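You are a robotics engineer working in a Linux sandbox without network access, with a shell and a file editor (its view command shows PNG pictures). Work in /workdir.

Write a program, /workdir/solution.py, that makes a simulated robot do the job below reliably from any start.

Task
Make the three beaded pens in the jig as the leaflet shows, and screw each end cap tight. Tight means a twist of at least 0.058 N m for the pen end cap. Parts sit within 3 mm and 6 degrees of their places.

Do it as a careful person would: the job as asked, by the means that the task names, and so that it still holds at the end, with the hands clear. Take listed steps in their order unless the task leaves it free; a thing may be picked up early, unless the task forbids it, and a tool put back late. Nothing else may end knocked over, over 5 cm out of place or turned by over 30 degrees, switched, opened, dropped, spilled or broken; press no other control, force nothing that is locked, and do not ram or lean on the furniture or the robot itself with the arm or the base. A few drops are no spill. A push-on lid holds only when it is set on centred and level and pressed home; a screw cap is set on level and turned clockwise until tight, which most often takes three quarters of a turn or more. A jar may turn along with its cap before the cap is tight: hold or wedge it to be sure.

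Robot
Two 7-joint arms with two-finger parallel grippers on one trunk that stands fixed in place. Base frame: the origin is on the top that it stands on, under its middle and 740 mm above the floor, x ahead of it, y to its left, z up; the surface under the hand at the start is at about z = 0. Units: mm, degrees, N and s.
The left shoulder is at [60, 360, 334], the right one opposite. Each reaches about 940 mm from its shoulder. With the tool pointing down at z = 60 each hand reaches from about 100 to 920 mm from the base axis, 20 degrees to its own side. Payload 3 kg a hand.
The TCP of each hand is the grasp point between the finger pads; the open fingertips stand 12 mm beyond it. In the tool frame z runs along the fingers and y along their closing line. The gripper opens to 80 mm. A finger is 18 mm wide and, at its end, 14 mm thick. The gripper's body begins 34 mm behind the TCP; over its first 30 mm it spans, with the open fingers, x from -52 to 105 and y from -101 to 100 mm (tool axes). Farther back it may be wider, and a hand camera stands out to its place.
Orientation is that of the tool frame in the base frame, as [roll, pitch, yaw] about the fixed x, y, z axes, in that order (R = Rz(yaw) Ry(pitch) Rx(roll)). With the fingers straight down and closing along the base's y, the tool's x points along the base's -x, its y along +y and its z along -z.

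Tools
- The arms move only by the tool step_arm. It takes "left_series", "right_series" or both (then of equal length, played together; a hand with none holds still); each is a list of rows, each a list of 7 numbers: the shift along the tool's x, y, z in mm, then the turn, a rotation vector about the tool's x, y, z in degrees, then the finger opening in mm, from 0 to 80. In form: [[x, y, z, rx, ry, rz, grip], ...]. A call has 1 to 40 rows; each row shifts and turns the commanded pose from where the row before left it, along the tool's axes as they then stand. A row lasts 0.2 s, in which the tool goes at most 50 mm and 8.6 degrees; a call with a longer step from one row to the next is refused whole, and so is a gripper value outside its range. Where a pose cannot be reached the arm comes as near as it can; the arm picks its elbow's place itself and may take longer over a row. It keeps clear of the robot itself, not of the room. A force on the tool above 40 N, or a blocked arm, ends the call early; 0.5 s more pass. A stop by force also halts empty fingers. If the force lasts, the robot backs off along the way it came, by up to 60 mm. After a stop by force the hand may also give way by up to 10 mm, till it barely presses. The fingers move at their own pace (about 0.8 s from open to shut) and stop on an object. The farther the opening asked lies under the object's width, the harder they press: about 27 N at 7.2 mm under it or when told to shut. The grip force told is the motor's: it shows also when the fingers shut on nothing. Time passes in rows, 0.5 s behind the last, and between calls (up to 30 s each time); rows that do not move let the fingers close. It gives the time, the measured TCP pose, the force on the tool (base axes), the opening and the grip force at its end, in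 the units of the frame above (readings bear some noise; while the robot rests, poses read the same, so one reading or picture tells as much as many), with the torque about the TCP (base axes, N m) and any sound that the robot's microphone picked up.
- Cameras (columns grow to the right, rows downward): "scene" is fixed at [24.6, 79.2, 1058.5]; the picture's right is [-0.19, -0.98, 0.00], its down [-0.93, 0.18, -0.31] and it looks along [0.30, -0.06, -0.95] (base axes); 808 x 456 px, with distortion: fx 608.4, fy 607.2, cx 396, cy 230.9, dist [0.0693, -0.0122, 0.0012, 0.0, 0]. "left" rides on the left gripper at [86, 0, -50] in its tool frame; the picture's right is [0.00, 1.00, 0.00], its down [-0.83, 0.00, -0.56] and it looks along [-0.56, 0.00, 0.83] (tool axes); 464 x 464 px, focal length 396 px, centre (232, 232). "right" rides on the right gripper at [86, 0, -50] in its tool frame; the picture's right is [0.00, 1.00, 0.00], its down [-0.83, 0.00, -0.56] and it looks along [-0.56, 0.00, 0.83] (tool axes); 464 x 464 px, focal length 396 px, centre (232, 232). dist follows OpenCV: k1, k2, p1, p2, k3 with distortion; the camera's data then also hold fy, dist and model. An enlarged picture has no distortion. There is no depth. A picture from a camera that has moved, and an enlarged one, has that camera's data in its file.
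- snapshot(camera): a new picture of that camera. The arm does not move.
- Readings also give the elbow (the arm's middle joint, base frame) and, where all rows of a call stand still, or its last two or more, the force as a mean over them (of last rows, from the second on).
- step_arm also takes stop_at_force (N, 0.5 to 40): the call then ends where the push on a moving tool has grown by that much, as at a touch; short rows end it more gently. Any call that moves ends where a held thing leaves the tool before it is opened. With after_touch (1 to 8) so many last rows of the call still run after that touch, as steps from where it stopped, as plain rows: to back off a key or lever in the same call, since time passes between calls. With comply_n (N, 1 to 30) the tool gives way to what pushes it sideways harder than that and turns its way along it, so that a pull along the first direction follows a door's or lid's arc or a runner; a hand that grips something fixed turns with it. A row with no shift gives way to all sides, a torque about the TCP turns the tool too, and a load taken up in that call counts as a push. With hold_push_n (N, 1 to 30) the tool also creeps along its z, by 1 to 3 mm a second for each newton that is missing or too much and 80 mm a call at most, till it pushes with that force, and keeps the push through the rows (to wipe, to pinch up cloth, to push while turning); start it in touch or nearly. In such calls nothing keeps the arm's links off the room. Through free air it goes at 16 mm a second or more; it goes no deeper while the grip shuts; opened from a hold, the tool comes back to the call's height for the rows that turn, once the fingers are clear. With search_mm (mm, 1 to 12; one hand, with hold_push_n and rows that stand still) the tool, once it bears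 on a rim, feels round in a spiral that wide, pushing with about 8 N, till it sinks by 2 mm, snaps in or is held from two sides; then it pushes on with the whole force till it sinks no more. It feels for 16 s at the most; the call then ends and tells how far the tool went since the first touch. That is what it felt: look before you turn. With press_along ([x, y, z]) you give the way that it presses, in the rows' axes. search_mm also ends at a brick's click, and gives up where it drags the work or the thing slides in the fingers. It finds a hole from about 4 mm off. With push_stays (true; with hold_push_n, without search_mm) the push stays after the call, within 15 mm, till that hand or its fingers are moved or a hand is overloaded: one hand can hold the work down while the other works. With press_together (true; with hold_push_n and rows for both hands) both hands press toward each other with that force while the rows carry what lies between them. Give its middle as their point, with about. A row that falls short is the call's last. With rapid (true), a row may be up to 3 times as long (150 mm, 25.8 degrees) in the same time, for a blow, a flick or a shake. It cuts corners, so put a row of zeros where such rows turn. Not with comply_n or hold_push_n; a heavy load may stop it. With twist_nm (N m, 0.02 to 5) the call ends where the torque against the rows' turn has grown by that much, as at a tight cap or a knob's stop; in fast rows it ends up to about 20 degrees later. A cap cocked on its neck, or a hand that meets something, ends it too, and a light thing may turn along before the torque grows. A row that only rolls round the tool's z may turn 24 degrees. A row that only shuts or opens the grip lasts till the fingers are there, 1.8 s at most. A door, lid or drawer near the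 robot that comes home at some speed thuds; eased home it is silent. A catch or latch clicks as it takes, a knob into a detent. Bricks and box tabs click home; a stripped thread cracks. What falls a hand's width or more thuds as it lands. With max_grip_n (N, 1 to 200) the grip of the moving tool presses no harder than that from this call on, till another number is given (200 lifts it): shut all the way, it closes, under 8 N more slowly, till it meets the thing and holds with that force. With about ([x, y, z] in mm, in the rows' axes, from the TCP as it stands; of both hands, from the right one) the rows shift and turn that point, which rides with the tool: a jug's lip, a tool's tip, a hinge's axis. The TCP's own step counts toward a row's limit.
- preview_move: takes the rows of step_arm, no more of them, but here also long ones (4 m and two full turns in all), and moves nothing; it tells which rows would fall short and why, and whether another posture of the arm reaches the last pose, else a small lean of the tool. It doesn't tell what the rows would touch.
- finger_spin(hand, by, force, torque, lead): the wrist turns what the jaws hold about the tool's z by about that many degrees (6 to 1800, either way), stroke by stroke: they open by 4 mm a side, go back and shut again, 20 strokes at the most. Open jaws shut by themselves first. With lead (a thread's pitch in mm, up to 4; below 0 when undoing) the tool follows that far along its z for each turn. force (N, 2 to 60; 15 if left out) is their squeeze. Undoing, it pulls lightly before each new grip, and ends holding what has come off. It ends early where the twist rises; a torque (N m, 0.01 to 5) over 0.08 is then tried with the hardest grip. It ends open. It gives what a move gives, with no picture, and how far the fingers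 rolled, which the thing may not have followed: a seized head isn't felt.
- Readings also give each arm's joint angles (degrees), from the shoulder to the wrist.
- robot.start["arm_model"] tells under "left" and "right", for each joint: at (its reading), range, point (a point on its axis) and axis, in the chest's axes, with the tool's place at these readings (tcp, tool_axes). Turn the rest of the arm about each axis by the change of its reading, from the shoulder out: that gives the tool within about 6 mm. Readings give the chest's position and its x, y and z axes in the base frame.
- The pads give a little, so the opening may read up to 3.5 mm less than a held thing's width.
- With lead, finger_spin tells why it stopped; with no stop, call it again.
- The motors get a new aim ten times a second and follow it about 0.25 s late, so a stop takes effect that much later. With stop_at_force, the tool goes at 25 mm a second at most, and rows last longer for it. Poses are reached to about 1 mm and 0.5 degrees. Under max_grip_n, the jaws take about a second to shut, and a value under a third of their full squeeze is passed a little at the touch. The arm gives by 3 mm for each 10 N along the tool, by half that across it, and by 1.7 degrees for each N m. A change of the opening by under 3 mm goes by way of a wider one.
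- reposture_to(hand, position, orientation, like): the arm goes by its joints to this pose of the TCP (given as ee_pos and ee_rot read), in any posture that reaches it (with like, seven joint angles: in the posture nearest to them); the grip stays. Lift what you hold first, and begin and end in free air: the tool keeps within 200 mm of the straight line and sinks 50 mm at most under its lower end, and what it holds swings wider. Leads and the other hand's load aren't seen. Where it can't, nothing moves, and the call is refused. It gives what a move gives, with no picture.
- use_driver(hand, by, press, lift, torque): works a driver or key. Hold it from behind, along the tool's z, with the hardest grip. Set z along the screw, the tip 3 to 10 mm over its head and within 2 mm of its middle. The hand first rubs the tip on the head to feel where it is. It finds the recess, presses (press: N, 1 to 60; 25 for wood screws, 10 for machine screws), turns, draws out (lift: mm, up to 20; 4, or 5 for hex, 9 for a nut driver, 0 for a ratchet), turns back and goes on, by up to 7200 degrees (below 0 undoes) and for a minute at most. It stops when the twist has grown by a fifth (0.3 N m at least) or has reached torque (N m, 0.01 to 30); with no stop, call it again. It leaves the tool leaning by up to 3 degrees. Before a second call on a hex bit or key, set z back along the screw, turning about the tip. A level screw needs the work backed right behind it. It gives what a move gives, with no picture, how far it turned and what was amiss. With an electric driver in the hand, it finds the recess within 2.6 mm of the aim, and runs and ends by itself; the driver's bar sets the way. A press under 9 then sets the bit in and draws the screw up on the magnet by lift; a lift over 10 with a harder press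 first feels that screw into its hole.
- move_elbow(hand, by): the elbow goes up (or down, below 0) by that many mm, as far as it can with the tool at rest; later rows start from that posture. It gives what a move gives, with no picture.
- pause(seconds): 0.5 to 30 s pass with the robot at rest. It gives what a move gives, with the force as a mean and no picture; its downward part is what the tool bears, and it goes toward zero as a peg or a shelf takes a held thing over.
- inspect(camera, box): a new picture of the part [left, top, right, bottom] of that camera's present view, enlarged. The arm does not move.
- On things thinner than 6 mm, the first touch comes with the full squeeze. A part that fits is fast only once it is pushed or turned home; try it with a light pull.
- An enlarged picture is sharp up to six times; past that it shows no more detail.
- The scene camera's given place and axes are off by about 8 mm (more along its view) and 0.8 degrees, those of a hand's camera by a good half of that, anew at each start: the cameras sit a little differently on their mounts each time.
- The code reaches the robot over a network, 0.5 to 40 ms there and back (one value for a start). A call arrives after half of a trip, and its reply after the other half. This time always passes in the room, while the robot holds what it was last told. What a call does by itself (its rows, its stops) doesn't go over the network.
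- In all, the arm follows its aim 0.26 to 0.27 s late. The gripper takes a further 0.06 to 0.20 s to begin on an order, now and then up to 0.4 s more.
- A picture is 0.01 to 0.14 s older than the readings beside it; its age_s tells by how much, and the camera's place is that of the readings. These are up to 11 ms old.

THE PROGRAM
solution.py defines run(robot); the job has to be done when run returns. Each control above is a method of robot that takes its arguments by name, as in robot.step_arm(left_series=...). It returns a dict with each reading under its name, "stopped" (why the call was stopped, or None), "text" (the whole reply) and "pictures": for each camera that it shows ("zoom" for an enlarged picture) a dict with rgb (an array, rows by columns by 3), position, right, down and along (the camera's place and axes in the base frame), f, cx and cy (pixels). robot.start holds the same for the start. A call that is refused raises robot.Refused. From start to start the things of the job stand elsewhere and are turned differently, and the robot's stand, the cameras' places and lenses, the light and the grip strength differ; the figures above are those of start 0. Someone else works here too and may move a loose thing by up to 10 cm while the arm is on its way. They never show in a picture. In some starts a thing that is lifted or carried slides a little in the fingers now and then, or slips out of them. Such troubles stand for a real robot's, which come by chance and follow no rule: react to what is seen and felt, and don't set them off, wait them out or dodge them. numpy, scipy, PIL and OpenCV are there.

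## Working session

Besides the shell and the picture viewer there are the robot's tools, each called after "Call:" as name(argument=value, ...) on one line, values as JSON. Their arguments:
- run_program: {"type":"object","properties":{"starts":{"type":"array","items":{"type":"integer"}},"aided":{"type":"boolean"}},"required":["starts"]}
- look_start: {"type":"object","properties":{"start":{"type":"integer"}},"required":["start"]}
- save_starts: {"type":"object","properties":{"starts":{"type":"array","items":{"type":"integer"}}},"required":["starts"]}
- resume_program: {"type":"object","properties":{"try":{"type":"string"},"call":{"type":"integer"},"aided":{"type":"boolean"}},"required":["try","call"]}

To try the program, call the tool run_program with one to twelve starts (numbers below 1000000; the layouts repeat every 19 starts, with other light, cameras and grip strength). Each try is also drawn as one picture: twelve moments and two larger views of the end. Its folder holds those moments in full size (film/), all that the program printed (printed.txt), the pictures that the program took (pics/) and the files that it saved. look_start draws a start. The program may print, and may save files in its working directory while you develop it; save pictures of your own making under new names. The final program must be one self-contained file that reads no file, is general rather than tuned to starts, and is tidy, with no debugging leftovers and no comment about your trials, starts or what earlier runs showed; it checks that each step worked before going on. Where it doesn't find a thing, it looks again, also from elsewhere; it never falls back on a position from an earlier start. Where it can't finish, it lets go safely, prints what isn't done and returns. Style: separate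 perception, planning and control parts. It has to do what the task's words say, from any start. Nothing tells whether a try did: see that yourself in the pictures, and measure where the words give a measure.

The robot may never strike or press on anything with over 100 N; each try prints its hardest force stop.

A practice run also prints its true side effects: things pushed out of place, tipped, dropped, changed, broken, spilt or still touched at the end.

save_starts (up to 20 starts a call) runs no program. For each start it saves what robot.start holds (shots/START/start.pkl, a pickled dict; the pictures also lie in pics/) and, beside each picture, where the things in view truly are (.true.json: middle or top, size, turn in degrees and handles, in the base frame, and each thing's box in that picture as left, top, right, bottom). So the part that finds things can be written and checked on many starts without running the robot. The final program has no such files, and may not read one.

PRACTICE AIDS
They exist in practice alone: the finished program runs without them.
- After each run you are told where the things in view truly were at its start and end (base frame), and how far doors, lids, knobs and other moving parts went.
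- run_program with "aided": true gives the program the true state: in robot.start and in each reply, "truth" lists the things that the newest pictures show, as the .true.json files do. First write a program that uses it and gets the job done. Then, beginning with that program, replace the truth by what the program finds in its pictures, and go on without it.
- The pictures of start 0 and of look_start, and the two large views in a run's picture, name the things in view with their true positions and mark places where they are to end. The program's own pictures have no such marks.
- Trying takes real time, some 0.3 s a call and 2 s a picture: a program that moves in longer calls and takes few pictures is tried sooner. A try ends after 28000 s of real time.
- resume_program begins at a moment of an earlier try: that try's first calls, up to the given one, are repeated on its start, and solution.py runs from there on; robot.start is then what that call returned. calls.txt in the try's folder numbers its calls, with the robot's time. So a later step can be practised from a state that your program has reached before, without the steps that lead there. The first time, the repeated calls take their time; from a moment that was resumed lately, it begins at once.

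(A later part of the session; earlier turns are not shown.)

Call:
run_program(starts=[5,11,38,40,41,42,45,47,48,51,52,54], aided=true)

```text
start 5: the program ran to its end; ended at 1518 s after 965 calls; force stops 17, the hardest at 54 N; side effects: none; picture: runs/019_start5/film.png
truly, at the start (base frame, mm): pen beading jig middle [335.0, 10.0, 24.0], turned -90.0 degrees; pink pen barrel middle [380.0, -225.0, 77.0], turned -90.0 degrees; round green bead middle [248.0, -27.0, 7.0], turned 118.0 degrees; daisy bead middle [238.0, 286.0, 19.0], turned -65.0 degrees; round pink bead middle [182.0, -54.0, 7.0], turned -166.0 degrees; teal pen barrel middle [380.0, -285.0, 77.0], turned -90.0 degrees; round orange bead middle [206.0, 38.0, 7.0], turned 170.0 degrees; wooden barrel bead middle [214.0, 209.0, 11.0], turned -97.0 degrees; round blue bead middle [413.0, 91.0, 7.0], turned 40.0 degrees; black pen barrel middle [380.0, -165.0, 77.0], turned -90.0 degrees; round red bead middle [266.0, 194.0, 15.0], turned 92.0 degrees; gold lantern bead middle [312.0, 185.0, 19.0], turned 146.0 degrees; round purple bead middle [195.0, 116.0, 7.0], turned -87.0 degrees; pen end cap middle [255.0, 10.0, 8.0], turned 58.0 degrees; pen end cap middle [353.0, -365.0, 8.0], turned 111.0 degrees; pen end cap middle [491.0, -317.0, 8.0], turned -68.0 degrees
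truly, at the end (base frame, mm): pen beading jig middle [335.0, 10.0, 24.0], turned -90.0 degrees; pink pen barrel middle [344.0, 70.0, 81.0], turned -38.0 degrees; round green bead middle [248.0, -27.0, 7.0], turned 118.0 degrees; daisy bead middle [238.0, 286.0, 19.0], turned -65.0 degrees; teal pen barrel middle [351.0, -341.0, 22.0], turned -135.0 degrees; round orange bead middle [206.0, 38.0, 7.0], turned 170.0 degrees; wooden barrel bead middle [214.0, 209.0, 11.0], turned -97.0 degrees; round blue bead middle [413.0, 91.0, 7.0], turned 40.0 degrees; black pen barrel middle [343.0, -50.0, 81.0], turned -32.0 degrees; round red bead middle [266.0, 194.0, 15.0], turned 92.0 degrees; gold lantern bead middle [312.0, 185.0, 19.0], turned 146.0 degrees; round purple bead middle [195.0, 116.0, 7.0], turned -87.0 degrees; pen end cap middle [384.0, -284.0, 44.0], turned -7.0 degrees; pen end cap middle [354.0, -362.0, 8.0], turned 109.0 degrees; pen end cap middle [344.0, 70.0, 151.0], turned -17.0 degrees

start 11: the program ran to its end; ended at 1363 s after 962 calls; force stops 0; side effects: none; picture: runs/019_start11/film.png
truly, at the start (base frame, mm): pen beading jig middle [335.0, -40.0, 24.0], turned -90.0 degrees; pink pen barrel middle [380.0, -275.0, 77.0], turned -90.0 degrees; round green bead middle [237.0, 82.0, 7.0], turned 14.0 degrees; daisy bead middle [219.0, 300.0, 11.0], turned -165.0 degrees; round pink bead middle [279.0, 368.0, 7.0], turned -37.0 degrees; teal pen barrel middle [380.0, -335.0, 77.0], turned -90.0 degrees; round orange bead middle [193.0, 240.0, 7.0], turned 79.0 degrees; wooden barrel bead middle [421.0, 146.0, 19.0], turned 61.0 degrees; round blue bead middle [218.0, 151.0, 7.0], turned -159.0 degrees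; black pen barrel middle [380.0, -215.0, 77.0], turned -90.0 degrees; round red bead middle [203.0, 24.0, 7.0], turned 159.0 degrees; gold lantern bead middle [181.0, 202.0, 11.0], turned 115.0 degrees; round purple bead middle [361.0, 103.0, 15.0], turned -143.0 degrees; pen end cap middle [243.0, -35.0, 8.0], turned 100.0 degrees; pen end cap middle [311.0, -302.0, 16.0], turned -155.0 degrees; pen end cap middle [507.0, -470.0, 8.0], turned 146.0 degrees
truly, at the end (base frame, mm): pen beading jig middle [336.0, -40.0, 24.0], turned -90.0 degrees; pink pen barrel middle [344.0, 20.0, 81.0], turned 22.0 degrees; round green bead middle [237.0, 82.0, 7.0], turned 14.0 degrees; daisy bead middle [219.0, 300.0, 11.0], turned -165.0 degrees; round pink bead middle [279.0, 368.0, 7.0], turned -37.0 degrees; teal pen barrel middle [344.0, -40.0, 81.0], turned 22.0 degrees; round orange bead middle [193.0, 240.0, 7.0], turned 79.0 degrees; wooden barrel bead middle [421.0, 146.0, 19.0], turned 61.0 degrees; round blue bead middle [218.0, 151.0, 7.0], turned -159.0 degrees; black pen barrel middle [343.0, -100.0, 81.0], turned -83.0 degrees; round red bead middle [203.0, 24.0, 7.0], turned 159.0 degrees; gold lantern bead middle [181.0, 202.0, 11.0], turned 115.0 degrees; round purple bead middle [361.0, 103.0, 15.0], turned -143.0 degrees; pen end cap middle [344.0, -40.0, 151.0], turned 35.0 degrees; pen end cap middle [343.0, -100.0, 151.0], turned -151.0 degrees; pen end cap middle [344.0, 21.0, 151.0], turned -165.0 degrees

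start 38: the program ran to its end; ended at 1618 s after 1146 calls; force stops 0; side effects: pen end0 is still touched; picture: runs/019_start38/film.png
truly, at the start (base frame, mm): pen beading jig middle [335.0, 10.0, 24.0], turned -90.0 degrees; pink pen barrel middle [380.0, -225.0, 77.0], turned -90.0 degrees; round green bead middle [211.0, 199.0, 7.0], turned 166.0 degrees; daisy bead middle [447.0, 333.0, 11.0], turned -155.0 degrees; round pink bead middle [189.0, 296.0, 7.0], turned -101.0 degrees; teal pen barrel middle [380.0, -285.0, 77.0], turned -90.0 degrees; round orange bead middle [220.0, 130.0, 7.0], turned 119.0 degrees; wooden barrel bead middle [195.0, -9.0, 11.0], turned 16.0 degrees; round blue bead middle [344.0, 284.0, 15.0], turned -63.0 degrees; black pen barrel middle [380.0, -165.0, 77.0], turned -90.0 degrees; round red bead middle [390.0, 422.0, 7.0], turned 56.0 degrees; gold lantern bead middle [213.0, 395.0, 11.0], turned -13.0 degrees; round purple bead middle [416.0, 111.0, 7.0], turned -123.0 degrees; pen end cap middle [260.0, 2.0, 8.0], turned -157.0 degrees; pen end cap middle [205.0, -112.0, 8.0], turned 154.0 degrees; pen end cap middle [460.0, -444.0, 8.0], turned 122.0 degrees
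truly, at the end (base frame, mm): pen beading jig middle [335.0, 10.0, 24.0], turned -90.0 degrees; pink pen barrel middle [343.0, 70.0, 81.0], turned 157.0 degrees; round green bead middle [342.0, 71.0, 99.0], turned -69.0 degrees; daisy bead middle [342.0, 71.0, 118.0], turned -159.0 degrees; round pink bead middle [343.0, 71.0, 136.0], turned 91.0 degrees; teal pen barrel middle [343.0, 10.0, 81.0], turned 22.0 degrees; round orange bead middle [344.0, 11.0, 100.0], turned 149.0 degrees; wooden barrel bead middle [343.0, 10.0, 118.0], turned 20.0 degrees; round blue bead middle [343.0, 10.0, 136.0], turned 121.0 degrees; black pen barrel middle [343.0, -50.0, 81.0], turned 26.0 degrees; round red bead middle [343.0, -50.0, 99.0], turned -5.0 degrees; gold lantern bead middle [344.0, -50.0, 118.0], turned -90.0 degrees; round purple bead middle [343.0, -49.0, 136.0], turned 177.0 degrees; pen end cap middle [343.0, 10.0, 151.0], turned 162.0 degrees; pen end cap middle [343.0, 70.0, 151.0], turned -167.0 degrees; beaded pen leaflet middle [571.0, -14.0, 133.0], turned -89.0 degrees

start 40: the program ran to its end; ended at 1577 s after 1063 calls; force stops 0; side effects: none; picture: runs/019_start40/film.png
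truly, at the start (base frame, mm): pen beading jig middle [239.0, -44.0, 24.0], turned 103.0 degrees; pink pen barrel middle [380.0, -275.0, 77.0], turned -90.0 degrees; round green bead middle [292.0, 343.0, 7.0], turned 24.0 degrees; daisy bead middle [198.0, 188.0, 11.0], turned -161.0 degrees; round pink bead middle [339.0, -41.0, 7.0], turned -174.0 degrees; teal pen barrel middle [380.0, -335.0, 77.0], turned -90.0 degrees; round orange bead middle [196.0, 289.0, 7.0], turned -39.0 degrees; wooden barrel bead middle [209.0, 134.0, 11.0], turned 65.0 degrees; round blue bead middle [424.0, -6.0, 7.0], turned -27.0 degrees; black pen barrel middle [380.0, -215.0, 77.0], turned -90.0 degrees; round red bead middle [239.0, 377.0, 7.0], turned -77.0 degrees; gold lantern bead middle [180.0, 242.0, 11.0], turned -114.0 degrees; round purple bead middle [373.0, 251.0, 15.0], turned 62.0 degrees; pen end cap middle [396.0, -81.0, 8.0], turned -123.0 degrees; pen end cap middle [304.0, -253.0, 16.0], turned 103.0 degrees; pen end cap middle [534.0, -363.0, 8.0], turned 38.0 degrees
truly, at the end (base frame, mm): pen beading jig middle [239.0, -44.0, 24.0], turned 103.0 degrees; round green bead middle [246.0, -104.0, 99.0], turned -74.0 degrees; daisy bead middle [244.0, -104.0, 118.0], turned 129.0 degrees; round pink bead middle [244.0, -105.0, 136.0], turned -63.0 degrees; teal pen barrel middle [231.0, -46.0, 81.0], turned -24.0 degrees; round orange bead middle [231.0, -46.0, 99.0], turned 142.0 degrees; wooden barrel bead middle [231.0, -46.0, 118.0], turned 142.0 degrees; round blue bead middle [231.0, -47.0, 136.0], turned 26.0 degrees; round purple bead middle [217.0, 13.0, 136.0], turned 4.0 degrees; pen end cap middle [245.0, -104.0, 151.0], turned -169.0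 degrees; pen end cap middle [231.0, -46.0, 151.0], turned -120.0 degrees; pen end cap middle [534.0, -363.0, 8.0], turned 38.0 degrees; pen barrel board middle [336.0, -276.0, 19.0], turned -90.0 degrees; bead peg board middle [335.0, 215.0, 13.0], turned -90.0 degrees; beaded pen leaflet middle [558.0, -23.0, 133.0], turned -88.0 degrees; round yellow bead middle [395.0, 299.0, 20.0], turned -90.0 degrees

start 41: the program ran to its end; ended at 1544 s after 1094 calls; force stops 0; side effects: none; picture: runs/019_start41/film.png
truly, at the start (base frame, mm): pen beading jig middle [327.0, -45.0, 24.0], turned -86.0 degrees; pink pen barrel middle [330.0, -275.0, 77.0], turned -90.0 degrees; round green bead middle [425.0, 302.0, 7.0], turned -62.0 degrees; daisy bead middle [334.0, 246.0, 19.0], turned -99.0 degrees; round pink bead middle [408.0, 247.0, 7.0], turned -139.0 degrees; teal pen barrel middle [330.0, -335.0, 77.0], turned -90.0 degrees; round orange bead middle [255.0, 20.0, 7.0], turned 11.0 degrees; wooden barrel bead middle [212.0, -122.0, 11.0], turned -165.0 degrees; round blue bead middle [301.0, 174.0, 15.0], turned 177.0 degrees; black pen barrel middle [330.0, -215.0, 77.0], turned -90.0 degrees; round red bead middle [376.0, 152.0, 15.0], turned 110.0 degrees; gold lantern bead middle [145.0, 142.0, 11.0], turned 116.0 degrees; round purple bead middle [133.0, -5.0, 7.0], turned -152.0 degrees; pen end cap middle [229.0, -156.0, 8.0], turned -103.0 degrees; pen end cap middle [103.0, -226.0, 8.0], turned 12.0 degrees; pen end cap middle [271.0, -428.0, 8.0], turned -98.0 degrees
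truly, at the end (base frame, mm): pen beading jig middle [327.0, -45.0, 24.0], turned -86.0 degrees; round green bead middle [331.0, 14.0, 99.0], turned 20.0 degrees; daisy bead middle [330.0, 16.0, 118.0], turned -54.0 degrees; round pink bead middle [331.0, 15.0, 136.0], turned -49.0 degrees; round orange bead middle [334.0, -45.0, 99.0], turned 58.0 degrees; wooden barrel bead middle [335.0, -44.0, 118.0], turned -120.0 degrees; round blue bead middle [334.0, -45.0, 136.0], turned 110.0 degrees; black pen barrel middle [339.0, -104.0, 81.0], turned -146.0 degrees; round red bead middle [340.0, -104.0, 99.0], turned 175.0 degrees; gold lantern bead middle [338.0, -104.0, 118.0], turned 50.0 degrees; round purple bead middle [339.0, -104.0, 136.0], turned 147.0 degrees; pen end cap middle [335.0, -44.0, 153.0], turned -142.0 degrees; pen end cap middle [271.0, -428.0, 8.0], turned -98.0 degrees; beaded pen leaflet middle [524.0, -57.0, 133.0], turned -92.0 degrees; pen barrel board middle [285.0, -274.0, 19.0], turned -90.0 degrees; round black bead middle [225.0, 187.0, 20.0], turned -90.0 degrees

start 42: the program ran to its end; ended at 156 s after 130 calls; force stops 0; side effects: none; picture: runs/019_start42/film.png
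truly, at the start (base frame, mm): pen beading jig middle [279.0, 71.0, 24.0], turned 93.0 degrees; pink pen barrel middle [380.0, -175.0, 77.0], turned -90.0 degrees; round green bead middle [392.0, 273.0, 15.0], turned -45.0 degrees; daisy bead middle [204.0, 165.0, 11.0], turned 27.0 degrees; round pink bead middle [361.0, 482.0, 7.0], turned -42.0 degrees; teal pen barrel middle [380.0, -235.0, 77.0], turned -90.0 degrees; round orange bead middle [483.0, 337.0, 8.0], turned -171.0 degrees; wooden barrel bead middle [203.0, 71.0, 11.0], turned -53.0 degrees; round blue bead middle [304.0, 497.0, 7.0], turned -73.0 degrees; black pen barrel middle [380.0, -115.0, 77.0], turned -90.0 degrees; round red bead middle [261.0, 382.0, 16.0], turned -115.0 degrees; gold lantern bead middle [339.0, 345.0, 19.0], turned 107.0 degrees; round purple bead middle [216.0, 273.0, 8.0], turned 72.0 degrees; pen end cap middle [181.0, -43.0, 8.0], turned 48.0 degrees; pen end cap middle [276.0, -114.0, 16.0], turned 87.0 degrees; beaded pen leaflet middle [573.0, 81.0, 133.0], turned -94.0 degrees
truly, at the end (base frame, mm): pen beading jig middle [328.0, 52.0, 24.0], turned 97.0 degrees; pink pen barrel middle [380.0, -175.0, 77.0], turned -90.0 degrees; round green bead middle [392.0, 273.0, 15.0], turned -45.0 degrees; daisy bead middle [204.0, 165.0, 11.0], turned 27.0 degrees; round pink bead middle [361.0, 482.0, 7.0], turned -42.0 degrees; teal pen barrel middle [380.0, -235.0, 77.0], turned -90.0 degrees; round orange bead middle [483.0, 337.0, 8.0], turned -171.0 degrees; wooden barrel bead middle [203.0, 71.0, 11.0], turned -53.0 degrees; round blue bead middle [304.0, 497.0, 7.0], turned -73.0 degrees; black pen barrel middle [380.0, -115.0, 77.0], turned -90.0 degrees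; round red bead middle [261.0, 382.0, 16.0], turned -115.0 degrees; gold lantern bead middle [339.0, 345.0, 19.0], turned 107.0 degrees; round purple bead middle [216.0, 273.0, 8.0], turned 72.0 degrees; pen end cap middle [181.0, -43.0, 8.0], turned 48.0 degrees; pen end cap middle [276.0, -114.0, 16.0], turned 87.0 degrees

start 45: the program ran to its end; ended at 1703 s after 1116 calls; force stops 0; side effects: pen bead pink is still touched; pen end2 is still touched; picture: runs/019_start45/film.png
truly, at the start (base frame, mm): pen beading jig middle [285.0, -90.0, 24.0], turned -90.0 degrees; pink pen barrel middle [330.0, -325.0, 77.0], turned -90.0 degrees; round green bead middle [151.0, 196.0, 7.0], turned -54.0 degrees; daisy bead middle [310.0, 343.0, 11.0], turned 122.0 degrees; round pink bead middle [200.0, -150.0, 7.0], turned -52.0 degrees; teal pen barrel middle [330.0, -385.0, 77.0], turned -90.0 degrees; round orange bead middle [372.0, -31.0, 7.0], turned -7.0 degrees; wooden barrel bead middle [148.0, -26.0, 11.0], turned -167.0 degrees; round blue bead middle [204.0, 316.0, 7.0], turned 46.0 degrees; black pen barrel middle [330.0, -265.0, 77.0], turned -90.0 degrees; round red bead middle [164.0, 91.0, 7.0], turned -12.0 degrees; gold lantern bead middle [325.0, 97.0, 19.0], turned -67.0 degrees; round purple bead middle [426.0, 180.0, 7.0], turned 66.0 degrees; pen end cap middle [128.0, -168.0, 8.0], turned -104.0 degrees; pen end cap middle [193.0, -294.0, 16.0], turned 171.0 degrees; pen end cap middle [502.0, -370.0, 8.0], turned -58.0 degrees
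truly, at the end (base frame, mm): pen beading jig middle [285.0, -90.0, 24.0], turned -90.0 degrees; pink pen barrel middle [292.0, -29.0, 81.0], turned -156.0 degrees; round green bead middle [292.0, -27.0, 100.0], turned -147.0 degrees; daisy bead middle [292.0, -28.0, 118.0], turned 40.0 degrees; round pink bead middle [292.0, -27.0, 136.0], turned -44.0 degrees; teal pen barrel middle [293.0, -90.0, 81.0], turned 32.0 degrees; round orange bead middle [293.0, -89.0, 99.0], turned -69.0 degrees; wooden barrel bead middle [292.0, -90.0, 118.0], turned 126.0 degrees; round blue bead middle [136.0, 292.0, 7.0], turned 45.0 degrees; gold lantern bead middle [292.0, -151.0, 118.0], turned -46.0 degrees; round purple bead middle [294.0, -150.0, 136.0], turned 6.0 degrees; pen end cap middle [128.0, -168.0, 8.0], turned -104.0 degrees; pen end cap middle [193.0, -294.0, 16.0], turned 171.0 degrees; pen end cap middle [292.0, -27.0, 151.0], turned 143.0 degrees; round black bead middle [225.0, 137.0, 20.0], turned -90.0 degrees; beaded pen leaflet middle [504.0, -84.0, 133.0], turned -87.0 degrees

start 47: the program ran to its end; ended at 1561 s after 1093 calls; force stops 0; side effects: pen end2 is still touched; picture: runs/019_start47/film.png
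truly, at the start (base frame, mm): pen beading jig middle [224.0, -1.0, 24.0], turned 152.0 degrees; pink pen barrel middle [380.0, -275.0, 77.0], turned -90.0 degrees; round green bead middle [474.0, 299.0, 7.0], turned -79.0 degrees; daisy bead middle [318.0, 168.0, 13.0], turned -45.0 degrees; round pink bead middle [401.0, 86.0, 7.0], turned -81.0 degrees; teal pen barrel middle [380.0, -335.0, 77.0], turned -90.0 degrees; round orange bead middle [259.0, 148.0, 15.0], turned 120.0 degrees; wooden barrel bead middle [218.0, 135.0, 11.0], turned 149.0 degrees; round blue bead middle [482.0, 237.0, 8.0], turned 134.0 degrees; black pen barrel middle [380.0, -215.0, 77.0], turned -90.0 degrees; round red bead middle [358.0, -12.0, 7.0], turned -38.0 degrees; gold lantern bead middle [329.0, 368.0, 10.0], turned 12.0 degrees; round purple bead middle [425.0, 153.0, 15.0], turned -176.0 degrees; pen end cap middle [337.0, -117.0, 8.0], turned -21.0 degrees; pen end cap middle [325.0, -305.0, 16.0], turned -99.0 degrees; pen end cap middle [184.0, -233.0, 8.0], turned 57.0 degrees
truly, at the end (base frame, mm): pen beading jig middle [224.0, -1.0, 24.0], turned 152.0 degrees; pink pen barrel middle [273.0, -36.0, 81.0], turned -102.0 degrees; round green bead middle [273.0, -35.0, 99.0], turned 127.0 degrees; daisy bead middle [272.0, -37.0, 118.0], turned -121.0 degrees; round pink bead middle [272.0, -36.0, 136.0], turned 133.0 degrees; teal pen barrel middle [220.0, -8.0, 81.0], turned 29.0 degrees; round orange bead middle [219.0, -8.0, 99.0], turned 68.0 degrees; round blue bead middle [221.0, -8.0, 136.0], turned 82.0 degrees; round red bead middle [166.0, 22.0, 99.0], turned 22.0 degrees; round purple bead middle [165.0, 23.0, 136.0], turned 92.0 degrees; pen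 end cap middle [337.0, -117.0, 8.0], turned -21.0 degrees; pen end cap middle [325.0, -305.0, 16.0], turned -99.0 degrees; pen end cap middle [272.0, -36.0, 151.0], turned 102.0 degrees; pen barrel board middle [335.0, -275.0, 19.0], turned -90.0 degrees; beaded pen leaflet middle [567.0, -60.0, 133.0], turned -92.0 degrees; bead peg board middle [335.0, 215.0, 13.0], turned -90.0 degrees

start 48: the program ran to its end; ended at 1750 s after 1227 calls; force stops 0; side effects: pen end0 is still touched; picture: runs/019_start48/film.png
truly, at the start (base frame, mm): pen beading jig middle [239.0, -139.0, 24.0], turned 139.0 degrees; pink pen barrel middle [330.0, -375.0, 77.0], turned -90.0 degrees; round green bead middle [381.0, -13.0, 8.0], turned -168.0 degrees; daisy bead middle [260.0, 135.0, 19.0], turned 96.0 degrees; round pink bead middle [308.0, 166.0, 15.0], turned 6.0 degrees; teal pen barrel middle [330.0, -435.0, 77.0], turned -90.0 degrees; wooden barrel bead middle [312.0, 199.0, 19.0], turned -103.0 degrees; black pen barrel middle [330.0, -315.0, 77.0], turned -90.0 degrees; round red bead middle [364.0, 151.0, 15.0], turned 112.0 degrees; gold lantern bead middle [150.0, 61.0, 10.0], turned -75.0 degrees; round purple bead middle [375.0, -187.0, 7.0], turned 84.0 degrees; pen end cap middle [371.0, -54.0, 8.0], turned 68.0 degrees; pen end cap middle [240.0, -375.0, 16.0], turned -90.0 degrees; pen end cap middle [379.0, -496.0, 7.0], turned 58.0 degrees; beaded pen leaflet middle [507.0, -165.0, 133.0], turned -89.0 degrees; pen barrel board middle [285.0, -375.0, 19.0], turned -90.0 degrees
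truly, at the end (base frame, mm): pen beading jig middle [239.0, -139.0, 24.0], turned 139.0 degrees; pink pen barrel middle [279.0, -184.0, 81.0], turned -53.0 degrees; round green bead middle [278.0, -184.0, 99.0], turned -82.0 degrees; daisy bead middle [279.0, -183.0, 118.0], turned 124.0 degrees; round pink bead middle [279.0, -183.0, 136.0], turned -70.0 degrees; teal pen barrel middle [234.0, -145.0, 81.0], turned 20.0 degrees; round orange bead middle [234.0, -144.0, 99.0], turned -50.0 degrees; wooden barrel bead middle [234.0, -144.0, 118.0], turned -44.0 degrees; round blue bead middle [235.0, -144.0, 136.0], turned -56.0 degrees; black pen barrel middle [188.0, -106.0, 81.0], turned -42.0 degrees; round red bead middle [188.0, -107.0, 99.0], turned 172.0 degrees; gold lantern bead middle [188.0, -105.0, 118.0], turned -85.0 degrees; round purple bead middle [189.0, -105.0, 136.0], turned -95.0 degrees; pen end cap middle [279.0, -183.0, 151.0], turned -51.0 degrees; pen end cap middle [240.0, -375.0, 16.0], turned -90.0 degrees; beaded pen leaflet middle [507.0, -165.0, 133.0], turned -89.0 degrees

start 51: the program ran to its end; ended at 1643 s after 1166 calls; force stops 0; side effects: pen bead yellow on the floor; pen bead black on the floor; pen end1 is still touched; picture: runs/019_start51/film.png
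truly, at the start (base frame, mm): pen beading jig middle [335.0, -90.0, 24.0], turned -90.0 degrees; pink pen barrel middle [380.0, -325.0, 77.0], turned -90.0 degrees; round green bead middle [315.0, 326.0, 7.0], turned -66.0 degrees; daisy bead middle [253.0, -17.0, 11.0], turned 14.0 degrees; round pink bead middle [453.0, 233.0, 8.0], turned 136.0 degrees; teal pen barrel middle [380.0, -385.0, 77.0], turned -90.0 degrees; round orange bead middle [201.0, 307.0, 7.0], turned 85.0 degrees; wooden barrel bead middle [376.0, 196.0, 19.0], turned -141.0 degrees; round blue bead middle [401.0, 100.0, 15.0], turned 107.0 degrees; black pen barrel middle [380.0, -265.0, 77.0], turned -90.0 degrees; round red bead middle [205.0, 87.0, 7.0], turned 98.0 degrees; gold lantern bead middle [382.0, 305.0, 11.0], turned 9.0 degrees; round purple bead middle [330.0, 195.0, 21.0], turned -110.0 degrees; pen end cap middle [176.0, -164.0, 8.0], turned -38.0 degrees; pen end cap middle [126.0, -254.0, 8.0], turned -171.0 degrees; pen end cap middle [323.0, -397.0, 16.0], turned 39.0 degrees
truly, at the end (base frame, mm): pen beading jig middle [335.0, -92.0, 24.0], turned -90.0 degrees; pink pen barrel middle [344.0, -32.0, 81.0], turned -109.0 degrees; round green bead middle [345.0, -32.0, 99.0], turned 124.0 degrees; daisy bead middle [344.0, -32.0, 118.0], turned -128.0 degrees; round pink bead middle [344.0, -32.0, 136.0], turned -66.0 degrees; teal pen barrel middle [344.0, -92.0, 81.0], turned 34.0 degrees; round orange bead middle [343.0, -92.0, 99.0], turned 23.0 degrees; wooden barrel bead middle [344.0, -92.0, 118.0], turned 157.0 degrees; round blue bead middle [344.0, -92.0, 136.0], turned 167.0 degrees; gold lantern bead middle [344.0, -152.0, 118.0], turned -42.0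 degrees; round purple bead middle [343.0, -152.0, 136.0], turned -98.0 degrees; pen end cap middle [176.0, -164.0, 8.0], turned -38.0 degrees; pen end cap middle [344.0, -32.0, 151.0], turned 137.0 degrees; pen end cap middle [323.0, -397.0, 16.0], turned 39.0 degrees; beaded pen leaflet middle [557.0, -108.0, 133.0], turned -90.0 degrees; bead peg board middle [364.0, 146.0, 13.0], turned -101.0 degrees

start 52: the program ran to its end; ended at 1705 s after 1150 calls; force stops 0; side effects: pen end0 is still touched; picture: runs/019_start52/film.png
truly, at the start (base frame, mm): pen beading jig middle [307.0, -77.0, 24.0], turned -174.0 degrees; pink pen barrel middle [380.0, -275.0, 77.0], turned -90.0 degrees; round green bead middle [491.0, 202.0, 7.0], turned 54.0 degrees; daisy bead middle [296.0, 354.0, 11.0], turned -63.0 degrees; round pink bead middle [210.0, 35.0, 7.0], turned 169.0 degrees; teal pen barrel middle [380.0, -335.0, 77.0], turned -90.0 degrees; round orange bead middle [311.0, 263.0, 15.0], turned 77.0 degrees; wooden barrel bead middle [251.0, 30.0, 11.0], turned 131.0 degrees; round blue bead middle [207.0, 344.0, 7.0], turned 115.0 degrees; black pen barrel middle [380.0, -215.0, 77.0], turned -90.0 degrees; round red bead middle [337.0, 30.0, 8.0], turned -33.0 degrees; gold lantern bead middle [382.0, 356.0, 11.0], turned -27.0 degrees; round purple bead middle [220.0, 234.0, 7.0], turned -136.0 degrees; pen end cap middle [193.0, -162.0, 8.0], turned 77.0 degrees; pen end cap middle [318.0, -316.0, 16.0], turned -64.0 degrees; pen end cap middle [308.0, -412.0, 8.0], turned -172.0 degrees
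truly, at the end (base frame, mm): pen beading jig middle [307.0, -77.0, 24.0], turned -175.0 degrees; pink pen barrel middle [367.0, -79.0, 81.0], turned -11.0 degrees; round green bead middle [368.0, -80.0, 99.0], turned -25.0 degrees; daisy bead middle [368.0, -79.0, 118.0], turned -22.0 degrees; round pink bead middle [368.0, -79.0, 136.0], turned -159.0 degrees; teal pen barrel middle [308.0, -85.0, 81.0], turned 10.0 degrees; round orange bead middle [307.0, -85.0, 99.0], turned 17.0 degrees; wooden barrel bead middle [308.0, -85.0, 118.0], turned 72.0 degrees; black pen barrel middle [247.0, -92.0, 81.0], turned 5.0 degrees; round red bead middle [246.0, -92.0, 99.0], turned 57.0 degrees; gold lantern bead middle [245.0, -94.0, 118.0], turned -84.0 degrees; round purple bead middle [244.0, -94.0, 136.0], turned 164.0 degrees; pen end cap middle [367.0, -79.0, 151.0], turned 100.0 degrees; pen end cap middle [318.0, -316.0, 16.0], turned -64.0 degrees; pen end cap middle [308.0, -412.0, 8.0], turned -172.0 degrees; beaded pen leaflet middle [573.0, -53.0, 133.0], turned -84.0 degrees

start 54: the program ran to its end; ended at 1721 s after 1205 calls; force stops 0; side effects: pen end2 is still touched; picture: runs/019_start54/film.png
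truly, at the start (base frame, mm): pen beading jig middle [335.0, -140.0, 24.0], turned -90.0 degrees; pink pen barrel middle [380.0, -375.0, 77.0], turned -90.0 degrees; round green bead middle [184.0, -110.0, 7.0], turned 154.0 degrees; daisy bead middle [206.0, 210.0, 11.0], turned -73.0 degrees; round pink bead middle [383.0, 19.0, 15.0], turned -172.0 degrees; teal pen barrel middle [380.0, -435.0, 77.0], turned -90.0 degrees; round orange bead middle [199.0, 50.0, 7.0], turned -75.0 degrees; wooden barrel bead middle [220.0, 6.0, 11.0], turned 31.0 degrees; round blue bead middle [241.0, 174.0, 15.0], turned -170.0 degrees; black pen barrel middle [380.0, -315.0, 77.0], turned -90.0 degrees; round red bead middle [224.0, -170.0, 7.0], turned -115.0 degrees; gold lantern bead middle [458.0, 175.0, 11.0], turned 70.0 degrees; round purple bead middle [362.0, 196.0, 15.0], turned 36.0 degrees; pen end cap middle [201.0, -298.0, 6.0], turned -89.0 degrees; pen end cap middle [247.0, -417.0, 16.0], turned -41.0 degrees; pen end cap middle [278.0, -467.0, 16.0], turned -54.0 degrees
truly, at the end (base frame, mm): pen beading jig middle [335.0, -140.0, 24.0], turned -90.0 degrees; pink pen barrel middle [343.0, -80.0, 81.0], turned 11.0 degrees; round green bead middle [342.0, -80.0, 99.0], turned 108.0 degrees; daisy bead middle [343.0, -80.0, 118.0], turned 32.0 degrees; round pink bead middle [343.0, -80.0, 136.0], turned -176.0 degrees; teal pen barrel middle [343.0, -140.0, 81.0], turned -25.0 degrees; round orange bead middle [343.0, -139.0, 99.0], turned -130.0 degrees; wooden barrel bead middle [343.0, -139.0, 118.0], turned -38.0 degrees; round blue bead middle [343.0, -140.0, 136.0], turned 128.0 degrees; gold lantern bead middle [343.0, -200.0, 118.0],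 turned -1.0 degrees; round purple bead middle [343.0, -199.0, 136.0], turned -24.0 degrees; pen end cap middle [201.0, -298.0, 6.0], turned -89.0 degrees; pen end cap middle [342.0, -80.0, 151.0], turned 7.0 degrees; round black bead middle [275.0, 87.0, 20.0], turned -90.0 degrees; beaded pen leaflet middle [557.0, -143.0, 133.0], turned -90.0 degrees; bead peg board middle [335.0, 115.0, 13.0], turned -90.0 degrees
```

```bash
cd /workdir && ls && wc -l src/*.py && cat src/a_head.py src/d_arm.py
```

```text
build.py
dev
lg.sh
mont.py
pics
runs
shots
solution.py
src
src_016
start0
tmp
   111 src/a_head.py
   140 src/b1_camera.py
   223 src/b2_fit.py
   168 src/b3_shapes.py
   217 src/b4_scene.py
   232 src/b5_survey.py
   356 src/c_plan.py
   199 src/d_arm.py
   231 src/e_cell.py
   225 src/f_job.py
  2102 total
"""Makes three beaded pens in their jig and screws their end caps tight.

Units are mm, degrees, N and s; places are given in the robot's base frame.
The file has four parts: perception, planning, control and the job itself.
"""
from dataclasses import dataclass, field, replace
from heapq import merge
from itertools import islice, product

import cv2
import numpy as np
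from scipy import fft, ndimage, optimize
from scipy.spatial.transform import Rotation

UP = np.array([0.0, 0.0, 1.0])
CAMERA_AT = np.array([86.0, 0.0, -50.0])            # hand camera, tool frame; its axes are right, down, along
CAMERA_AXES = np.array([[0.0, -0.8269, -0.5623], [1.0, 0.0, 0.0], [0.0, -0.5623, 0.8269]])
CAMERA_DOWN_TILT = 34.0                             # the tool's tilt that makes it look straight down


class Setback(Exception):
    """A step did not work; it can be tried again."""


class Dropped(Setback):
    """The part that was held is no longer in the fingers."""


def unit(v):
    v = np.asarray(v, float)
    return v / np.sqrt((v * v).sum(-1, keepdims=True) + 1e-24)


def cross(a, b):
    a, b = np.asarray(a), np.asarray(b)
    return a[..., [1, 2, 0]] * b[..., [2, 0, 1]] - a[..., [2, 0, 1]] * b[..., [1, 2, 0]]


def wrap(angle, period=360.0):
    return (angle + period / 2) % period - period / 2


def heading(yaw):
    angle = np.radians(yaw)
    return np.stack([np.cos(angle), np.sin(angle), 0.0 * angle], -1)


def bearing(v):
    return float(np.degrees(np.arctan2(v[1], v[0])))


def turn(rotvec):
    return Rotation.from_rotvec(rotvec, degrees=True).as_matrix()


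def rotvec_of(matrix):
    return Rotation.from_matrix(matrix).as_rotvec(degrees=True)


def angle_between(a, b):
    return float(np.degrees(np.arccos(np.clip(unit(a) @ unit(b), -1.0, 1.0))))


def turn_onto(a, b):
    """The least turn that takes one direction to another."""
    return turn(angle_between(a, b) * unit(cross(a, b)))


def tool_axes(yaw, tilt):
    """Tool frame with a level closing line. At tilt 0 the fingers point down and the
    camera looks toward the yaw; a positive tilt raises the camera."""
    ahead, across = heading(yaw), heading(np.add(yaw, 90))
    c, s = np.cos(np.radians(tilt))[..., None], np.sin(np.radians(tilt))[..., None]
    return np.stack([s * UP - c * ahead, across, -c * UP - s * ahead], -1)


@dataclass(frozen=True)
class Pose:
    """A tool pose. The yaw is not wrapped, so that it also tells the way round."""
    p: np.ndarray
    yaw: float
    tilt: float = 0.0

    @property
    def R(self):
        return tool_axes(self.yaw, self.tilt)

    def shifted(self, shift):
        return replace(self, p=self.p + shift)

    def raised(self, dz):
        return self.shifted(dz * UP)

    def at_height(self, z):
        return self.raised(z - self.p[2])

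    def toward(self, other, share):
        return Pose(self.p + share * (other.p - self.p), self.yaw + share * (other.yaw - self.yaw),
                    self.tilt + share * (other.tilt - self.tilt))

    def near(self, other):
        return np.linalg.norm(self.p - other.p) < 30 and abs(self.yaw - other.yaw) < 12 and abs(self.tilt - other.tilt) < 4

    @staticmethod
    def putting(point, place, yaw, tilt):
        """The pose that puts a point of the tool frame at a place."""
        return Pose(place - tool_axes(yaw, tilt) @ point, yaw, tilt)

    @staticmethod
    def looking_at(place, yaw, tilt, distance):
        return Pose.putting(CAMERA_AT + distance * CAMERA_AXES[:, 2], np.asarray(place, float), yaw, tilt)


# ======================================================================================
# Control
# ======================================================================================

class Arm:
    """One arm: keeps its commanded pose, turns paths into rows and takes its pictures."""
    ROW_MM, ROW_DEG, ROLL_DEG, CALL_ROWS = 42.0, 8.0, 16.0, 40

    def __init__(self, robot, name, readings):
        self.robot, self.name, self.readings, self.side = robot, name, readings, 1.0 if name == "left" else -1.0
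        self.kinematics = Kinematics(readings["arm_model"][name], np.array(readings["chest position"]), np.transpose(readings["chest axes"]))
        self.camera, self.focal, self.drifts = Camera(), readings["pictures"][name]["f"], []
        self.opening, self.gripped_width = min(80.0, self.read("grip_width")), 0.0
        self.load = self.gripped = None     # the part in the fingers, as it lies now and as it was gripped (tool frame)
        self.note_drift(readings["pictures"][name])
        self.resync()

    def read(self, what):
        return self.readings[f"{self.name}_{what}"]

    def call(self, control, **arguments):
        try:
            reply = getattr(self.robot, control)(**arguments)
        except self.robot.Refused as refusal:
            raise Setback(f"the robot refused: {refusal}") from None
        self.readings.update({key: value for key, value in reply.items() if key.startswith(("left_", "right_"))})
        return reply

    @property
    def offset(self):
        """From the arm's readings to the common frame."""
        return np.median(self.drifts[-25:], 0) + self.camera.arm_offset

    @property
    def p(self):
        return self.read("ee_pos") + self.offset

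    @property
    def R(self):
        return Rotation.from_euler("xyz", self.read("ee_rot"), degrees=True).as_matrix()

    @property
    def pose(self):
        R, about = self.R, self.kinematics.azimuth(self.p) - self.kinematics.sense * self.read("joint angles")[6]
        return Pose(self.p, about + wrap(bearing(R[:, 1]) - 90 - about), float(np.degrees(np.arctan2(R[2, 0], -R[2, 2]))))

    @property
    def aim(self):
        return self.commanded.shifted(self.offset)

    @property
    def width(self):
        return self.read("grip_width")

    def resync(self):
        self.commanded, self.commanded_R = self.pose.shifted(-self.offset), self.R

    def rows(self, poses, opening):
        p, R, rows = self.aim.p, self.commanded_R, []
        for pose in poses:
            rows.append([*map(float, R.T @ (pose.p - p)), *map(float, rotvec_of(R.T @ pose.R)), float(opening)])
            p, R = pose.p, pose.R
        return rows

    def steps_along(self, path, row_mm):
        """Poses one row apart along the path, easing in at its start and out at its end."""
        def rows_between(a, b):
            rolling = np.linalg.norm(b.p - a.p) < 1e-6 and a.tilt == b.tilt == 0
            return max(np.linalg.norm(b.p - a.p) / row_mm, np.hypot(b.yaw - a.yaw, b.tilt - a.tilt) / (self.ROLL_DEG if rolling else self.ROW_DEG), 1e-6)

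        marks = np.cumsum([0.0] + [rows_between(a, b) for a, b in zip(path, path[1:])])
        done, speed, poses = 0.0, 0.25, []
        while done < marks[-1] - 1e-4:
            left = marks[-1] - done
            speed = min(1.0, 2 * speed, left if left * row_mm < 4 else 0.6 * left)
            done += speed
            i = min(int(np.searchsorted(marks, done)), len(path) - 1) - 1
            poses.append(path[i].toward(path[i + 1], (done - marks[i]) / (marks[i + 1] - marks[i])))
        return poses

    def play(self, poses, opening=None, **options):
        """Goes through the poses, a row each. Returns whether the last was reached."""
        self.opening = self.opening if opening is None else opening
        for first in range(0, len(poses), self.CALL_ROWS):
            part = poses[first:first + self.CALL_ROWS]
            reply = self.call("step_arm", **{f"{self.name}_series": self.rows(part, self.opening)}, **options)
            stopped = reply["stopped"] or any("out of reach" in key for key in reply)
            if stopped:
                self.resync()
            else:
                self.commanded, self.commanded_R = part[-1].shifted(-self.offset), part[-1].R
            if self.load and self.width < max(self.gripped_width - 3.5, 0.8):
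                self.load = None
                raise Dropped("it slipped out of the fingers")
            if stopped:
                return False
        return True

    def move(self, *legs, opening=None, row_mm=ROW_MM):
        """Goes along each leg (a list of poses) in turn and comes to rest."""
        poses = [self.aim]
        for leg in legs:
            poses += self.steps_along([poses[-1], *leg], row_mm)
        if not self.play(poses[1:] + [legs[-1][-1]], opening):
            raise Setback("the arm was stopped on its way")

    def can_follow(self, poses, then):
        poses = [*poses[:-1:1 + len(poses) // (self.CALL_ROWS - 1 - len(then))], poses[-1], *then]
        reply = self.robot.preview_move(**{f"{self.name}_series": self.rows(poses, self.opening)})
        return "fall short" not in reply["text"]

    def rise(self, dz, row_mm=20.0):
        self.move([self.aim.raised(dz)], row_mm=row_mm)

    def settle(self, pose, within=0.3):
        """Brings the tool's reading, not only its aim, to a pose."""
        for _ in range(5):
            miss = pose.p - self.p
            if np.linalg.norm(miss * [1, 1, 0.5]) < within:
                break
            self.play([self.aim.shifted(0.8 * miss)] * 2)

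    def feel(self, shift, force, row_mm):
        """Moves gently. Returns whether it got there untouched."""
        count = int(np.ceil(np.linalg.norm(shift) / row_mm))
        return self.play([self.aim.shifted(shift * (i + 1) / count) for i in range(count)], stop_at_force=force)

    def grip(self, force):
        self.play([self.aim] * 3, 0.0, max_grip_n=force)
        self.gripped_width = self.width

    def release(self, opening):
        self.load = None
        self.play([self.aim] * 2, opening)

    def roll_about(self, point, angle):
        """Turns about the upright through a point of the tool frame; below 0 is clockwise."""
        aim, count = self.aim, int(np.ceil(abs(angle) / 7))
        self.play([Pose.putting(point, aim.p + aim.R @ point, aim.yaw + angle * (i + 1) / count, aim.tilt) for i in range(count)])

    def spin(self, angle, force, torque, lead):
        """Screws down what lies between the fingers. Returns whether the twist rose."""
        reply = self.call("finger_spin", hand=self.name, by=angle, force=force, torque=torque, lead=lead)
        self.resync()
        self.opening = self.width
        return "twist" in (reply["stopped"] or "")

    @property
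    def swivelled(self):
        """Whether the elbow has wandered far to a side."""
        return abs(self.read("joint angles")[2]) > 50

    def straighten(self, pose):
        """Takes an untilted pose in free air with the elbow up."""
        self.call("reposture_to", hand=self.name, position=pose.p.tolist(), orientation=[180.0, 0.0, wrap(pose.yaw + 180.0)],
                  like=self.kinematics.solve([pose])[1][0].tolist())
        self.resync()

    def twist(self, samples):
        """The mean torque against a clockwise turn."""
        return float(np.mean([self.call("pause", seconds=0.5)[f"{self.name}_moment"][2] for _ in range(samples)]))

    def note_drift(self, picture):
        self.drifts.append(np.subtract(picture["position"], self.read("ee_pos") + self.R @ CAMERA_AT))

    def picture(self, box=None):
        if box is None:
            picture = self.call("snapshot", camera=self.name)["pictures"][self.name]
        else:
            picture = self.call("inspect", camera=self.name, box=[int(side) for side in box])["pictures"]["zoom"]
        self.note_drift(picture)
        return picture

    def view(self):
        return View(self.picture(), self.camera, self.width)

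    def views_from_above(self):
        """The whole picture, and the same twice as fine."""
        whole = self.picture()
        half = len(whole["rgb"]) // 2
        quarters = [self.picture([x, y, x + half, y + half]) for y, x in product((0, half), repeat=2)]
        return View(whole, self.camera, self.width), View(stitch(whole, quarters), self.camera, self.width)

    def faces(self, place):
        """Whether a place lies well within the camera's picture."""
        local = (place - self.p - self.R @ CAMERA_AT) @ self.R @ CAMERA_AXES
        return np.abs(local[:2]).max() < 0.5 * local[2]

    def close_view(self, *places, reach):
        """An enlarged view of some places and what lies within reach of them."""
        size, axes = len(self.readings["pictures"][self.name]["rgb"]), self.R @ CAMERA_AXES
        local = (np.array(places) - self.p - self.R @ CAMERA_AT - axes @ self.camera.error[:3]) @ axes @ turn(self.camera.error[3:])
        pixels, margins = size / 2 + self.focal * local[:, :2] / local[:, 2:], self.focal * reach / local[:, 2:]
        low, high = (pixels - margins).min(0), (pixels + margins).max(0)
        half = int(np.clip((high - low).max() / 2, size / 12, size / 2))
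        middle = np.clip(np.round((low + high) / 2), half, size - half)
        return View(self.picture([*(middle - half), *(middle + half)]), self.camera, self.width)
```

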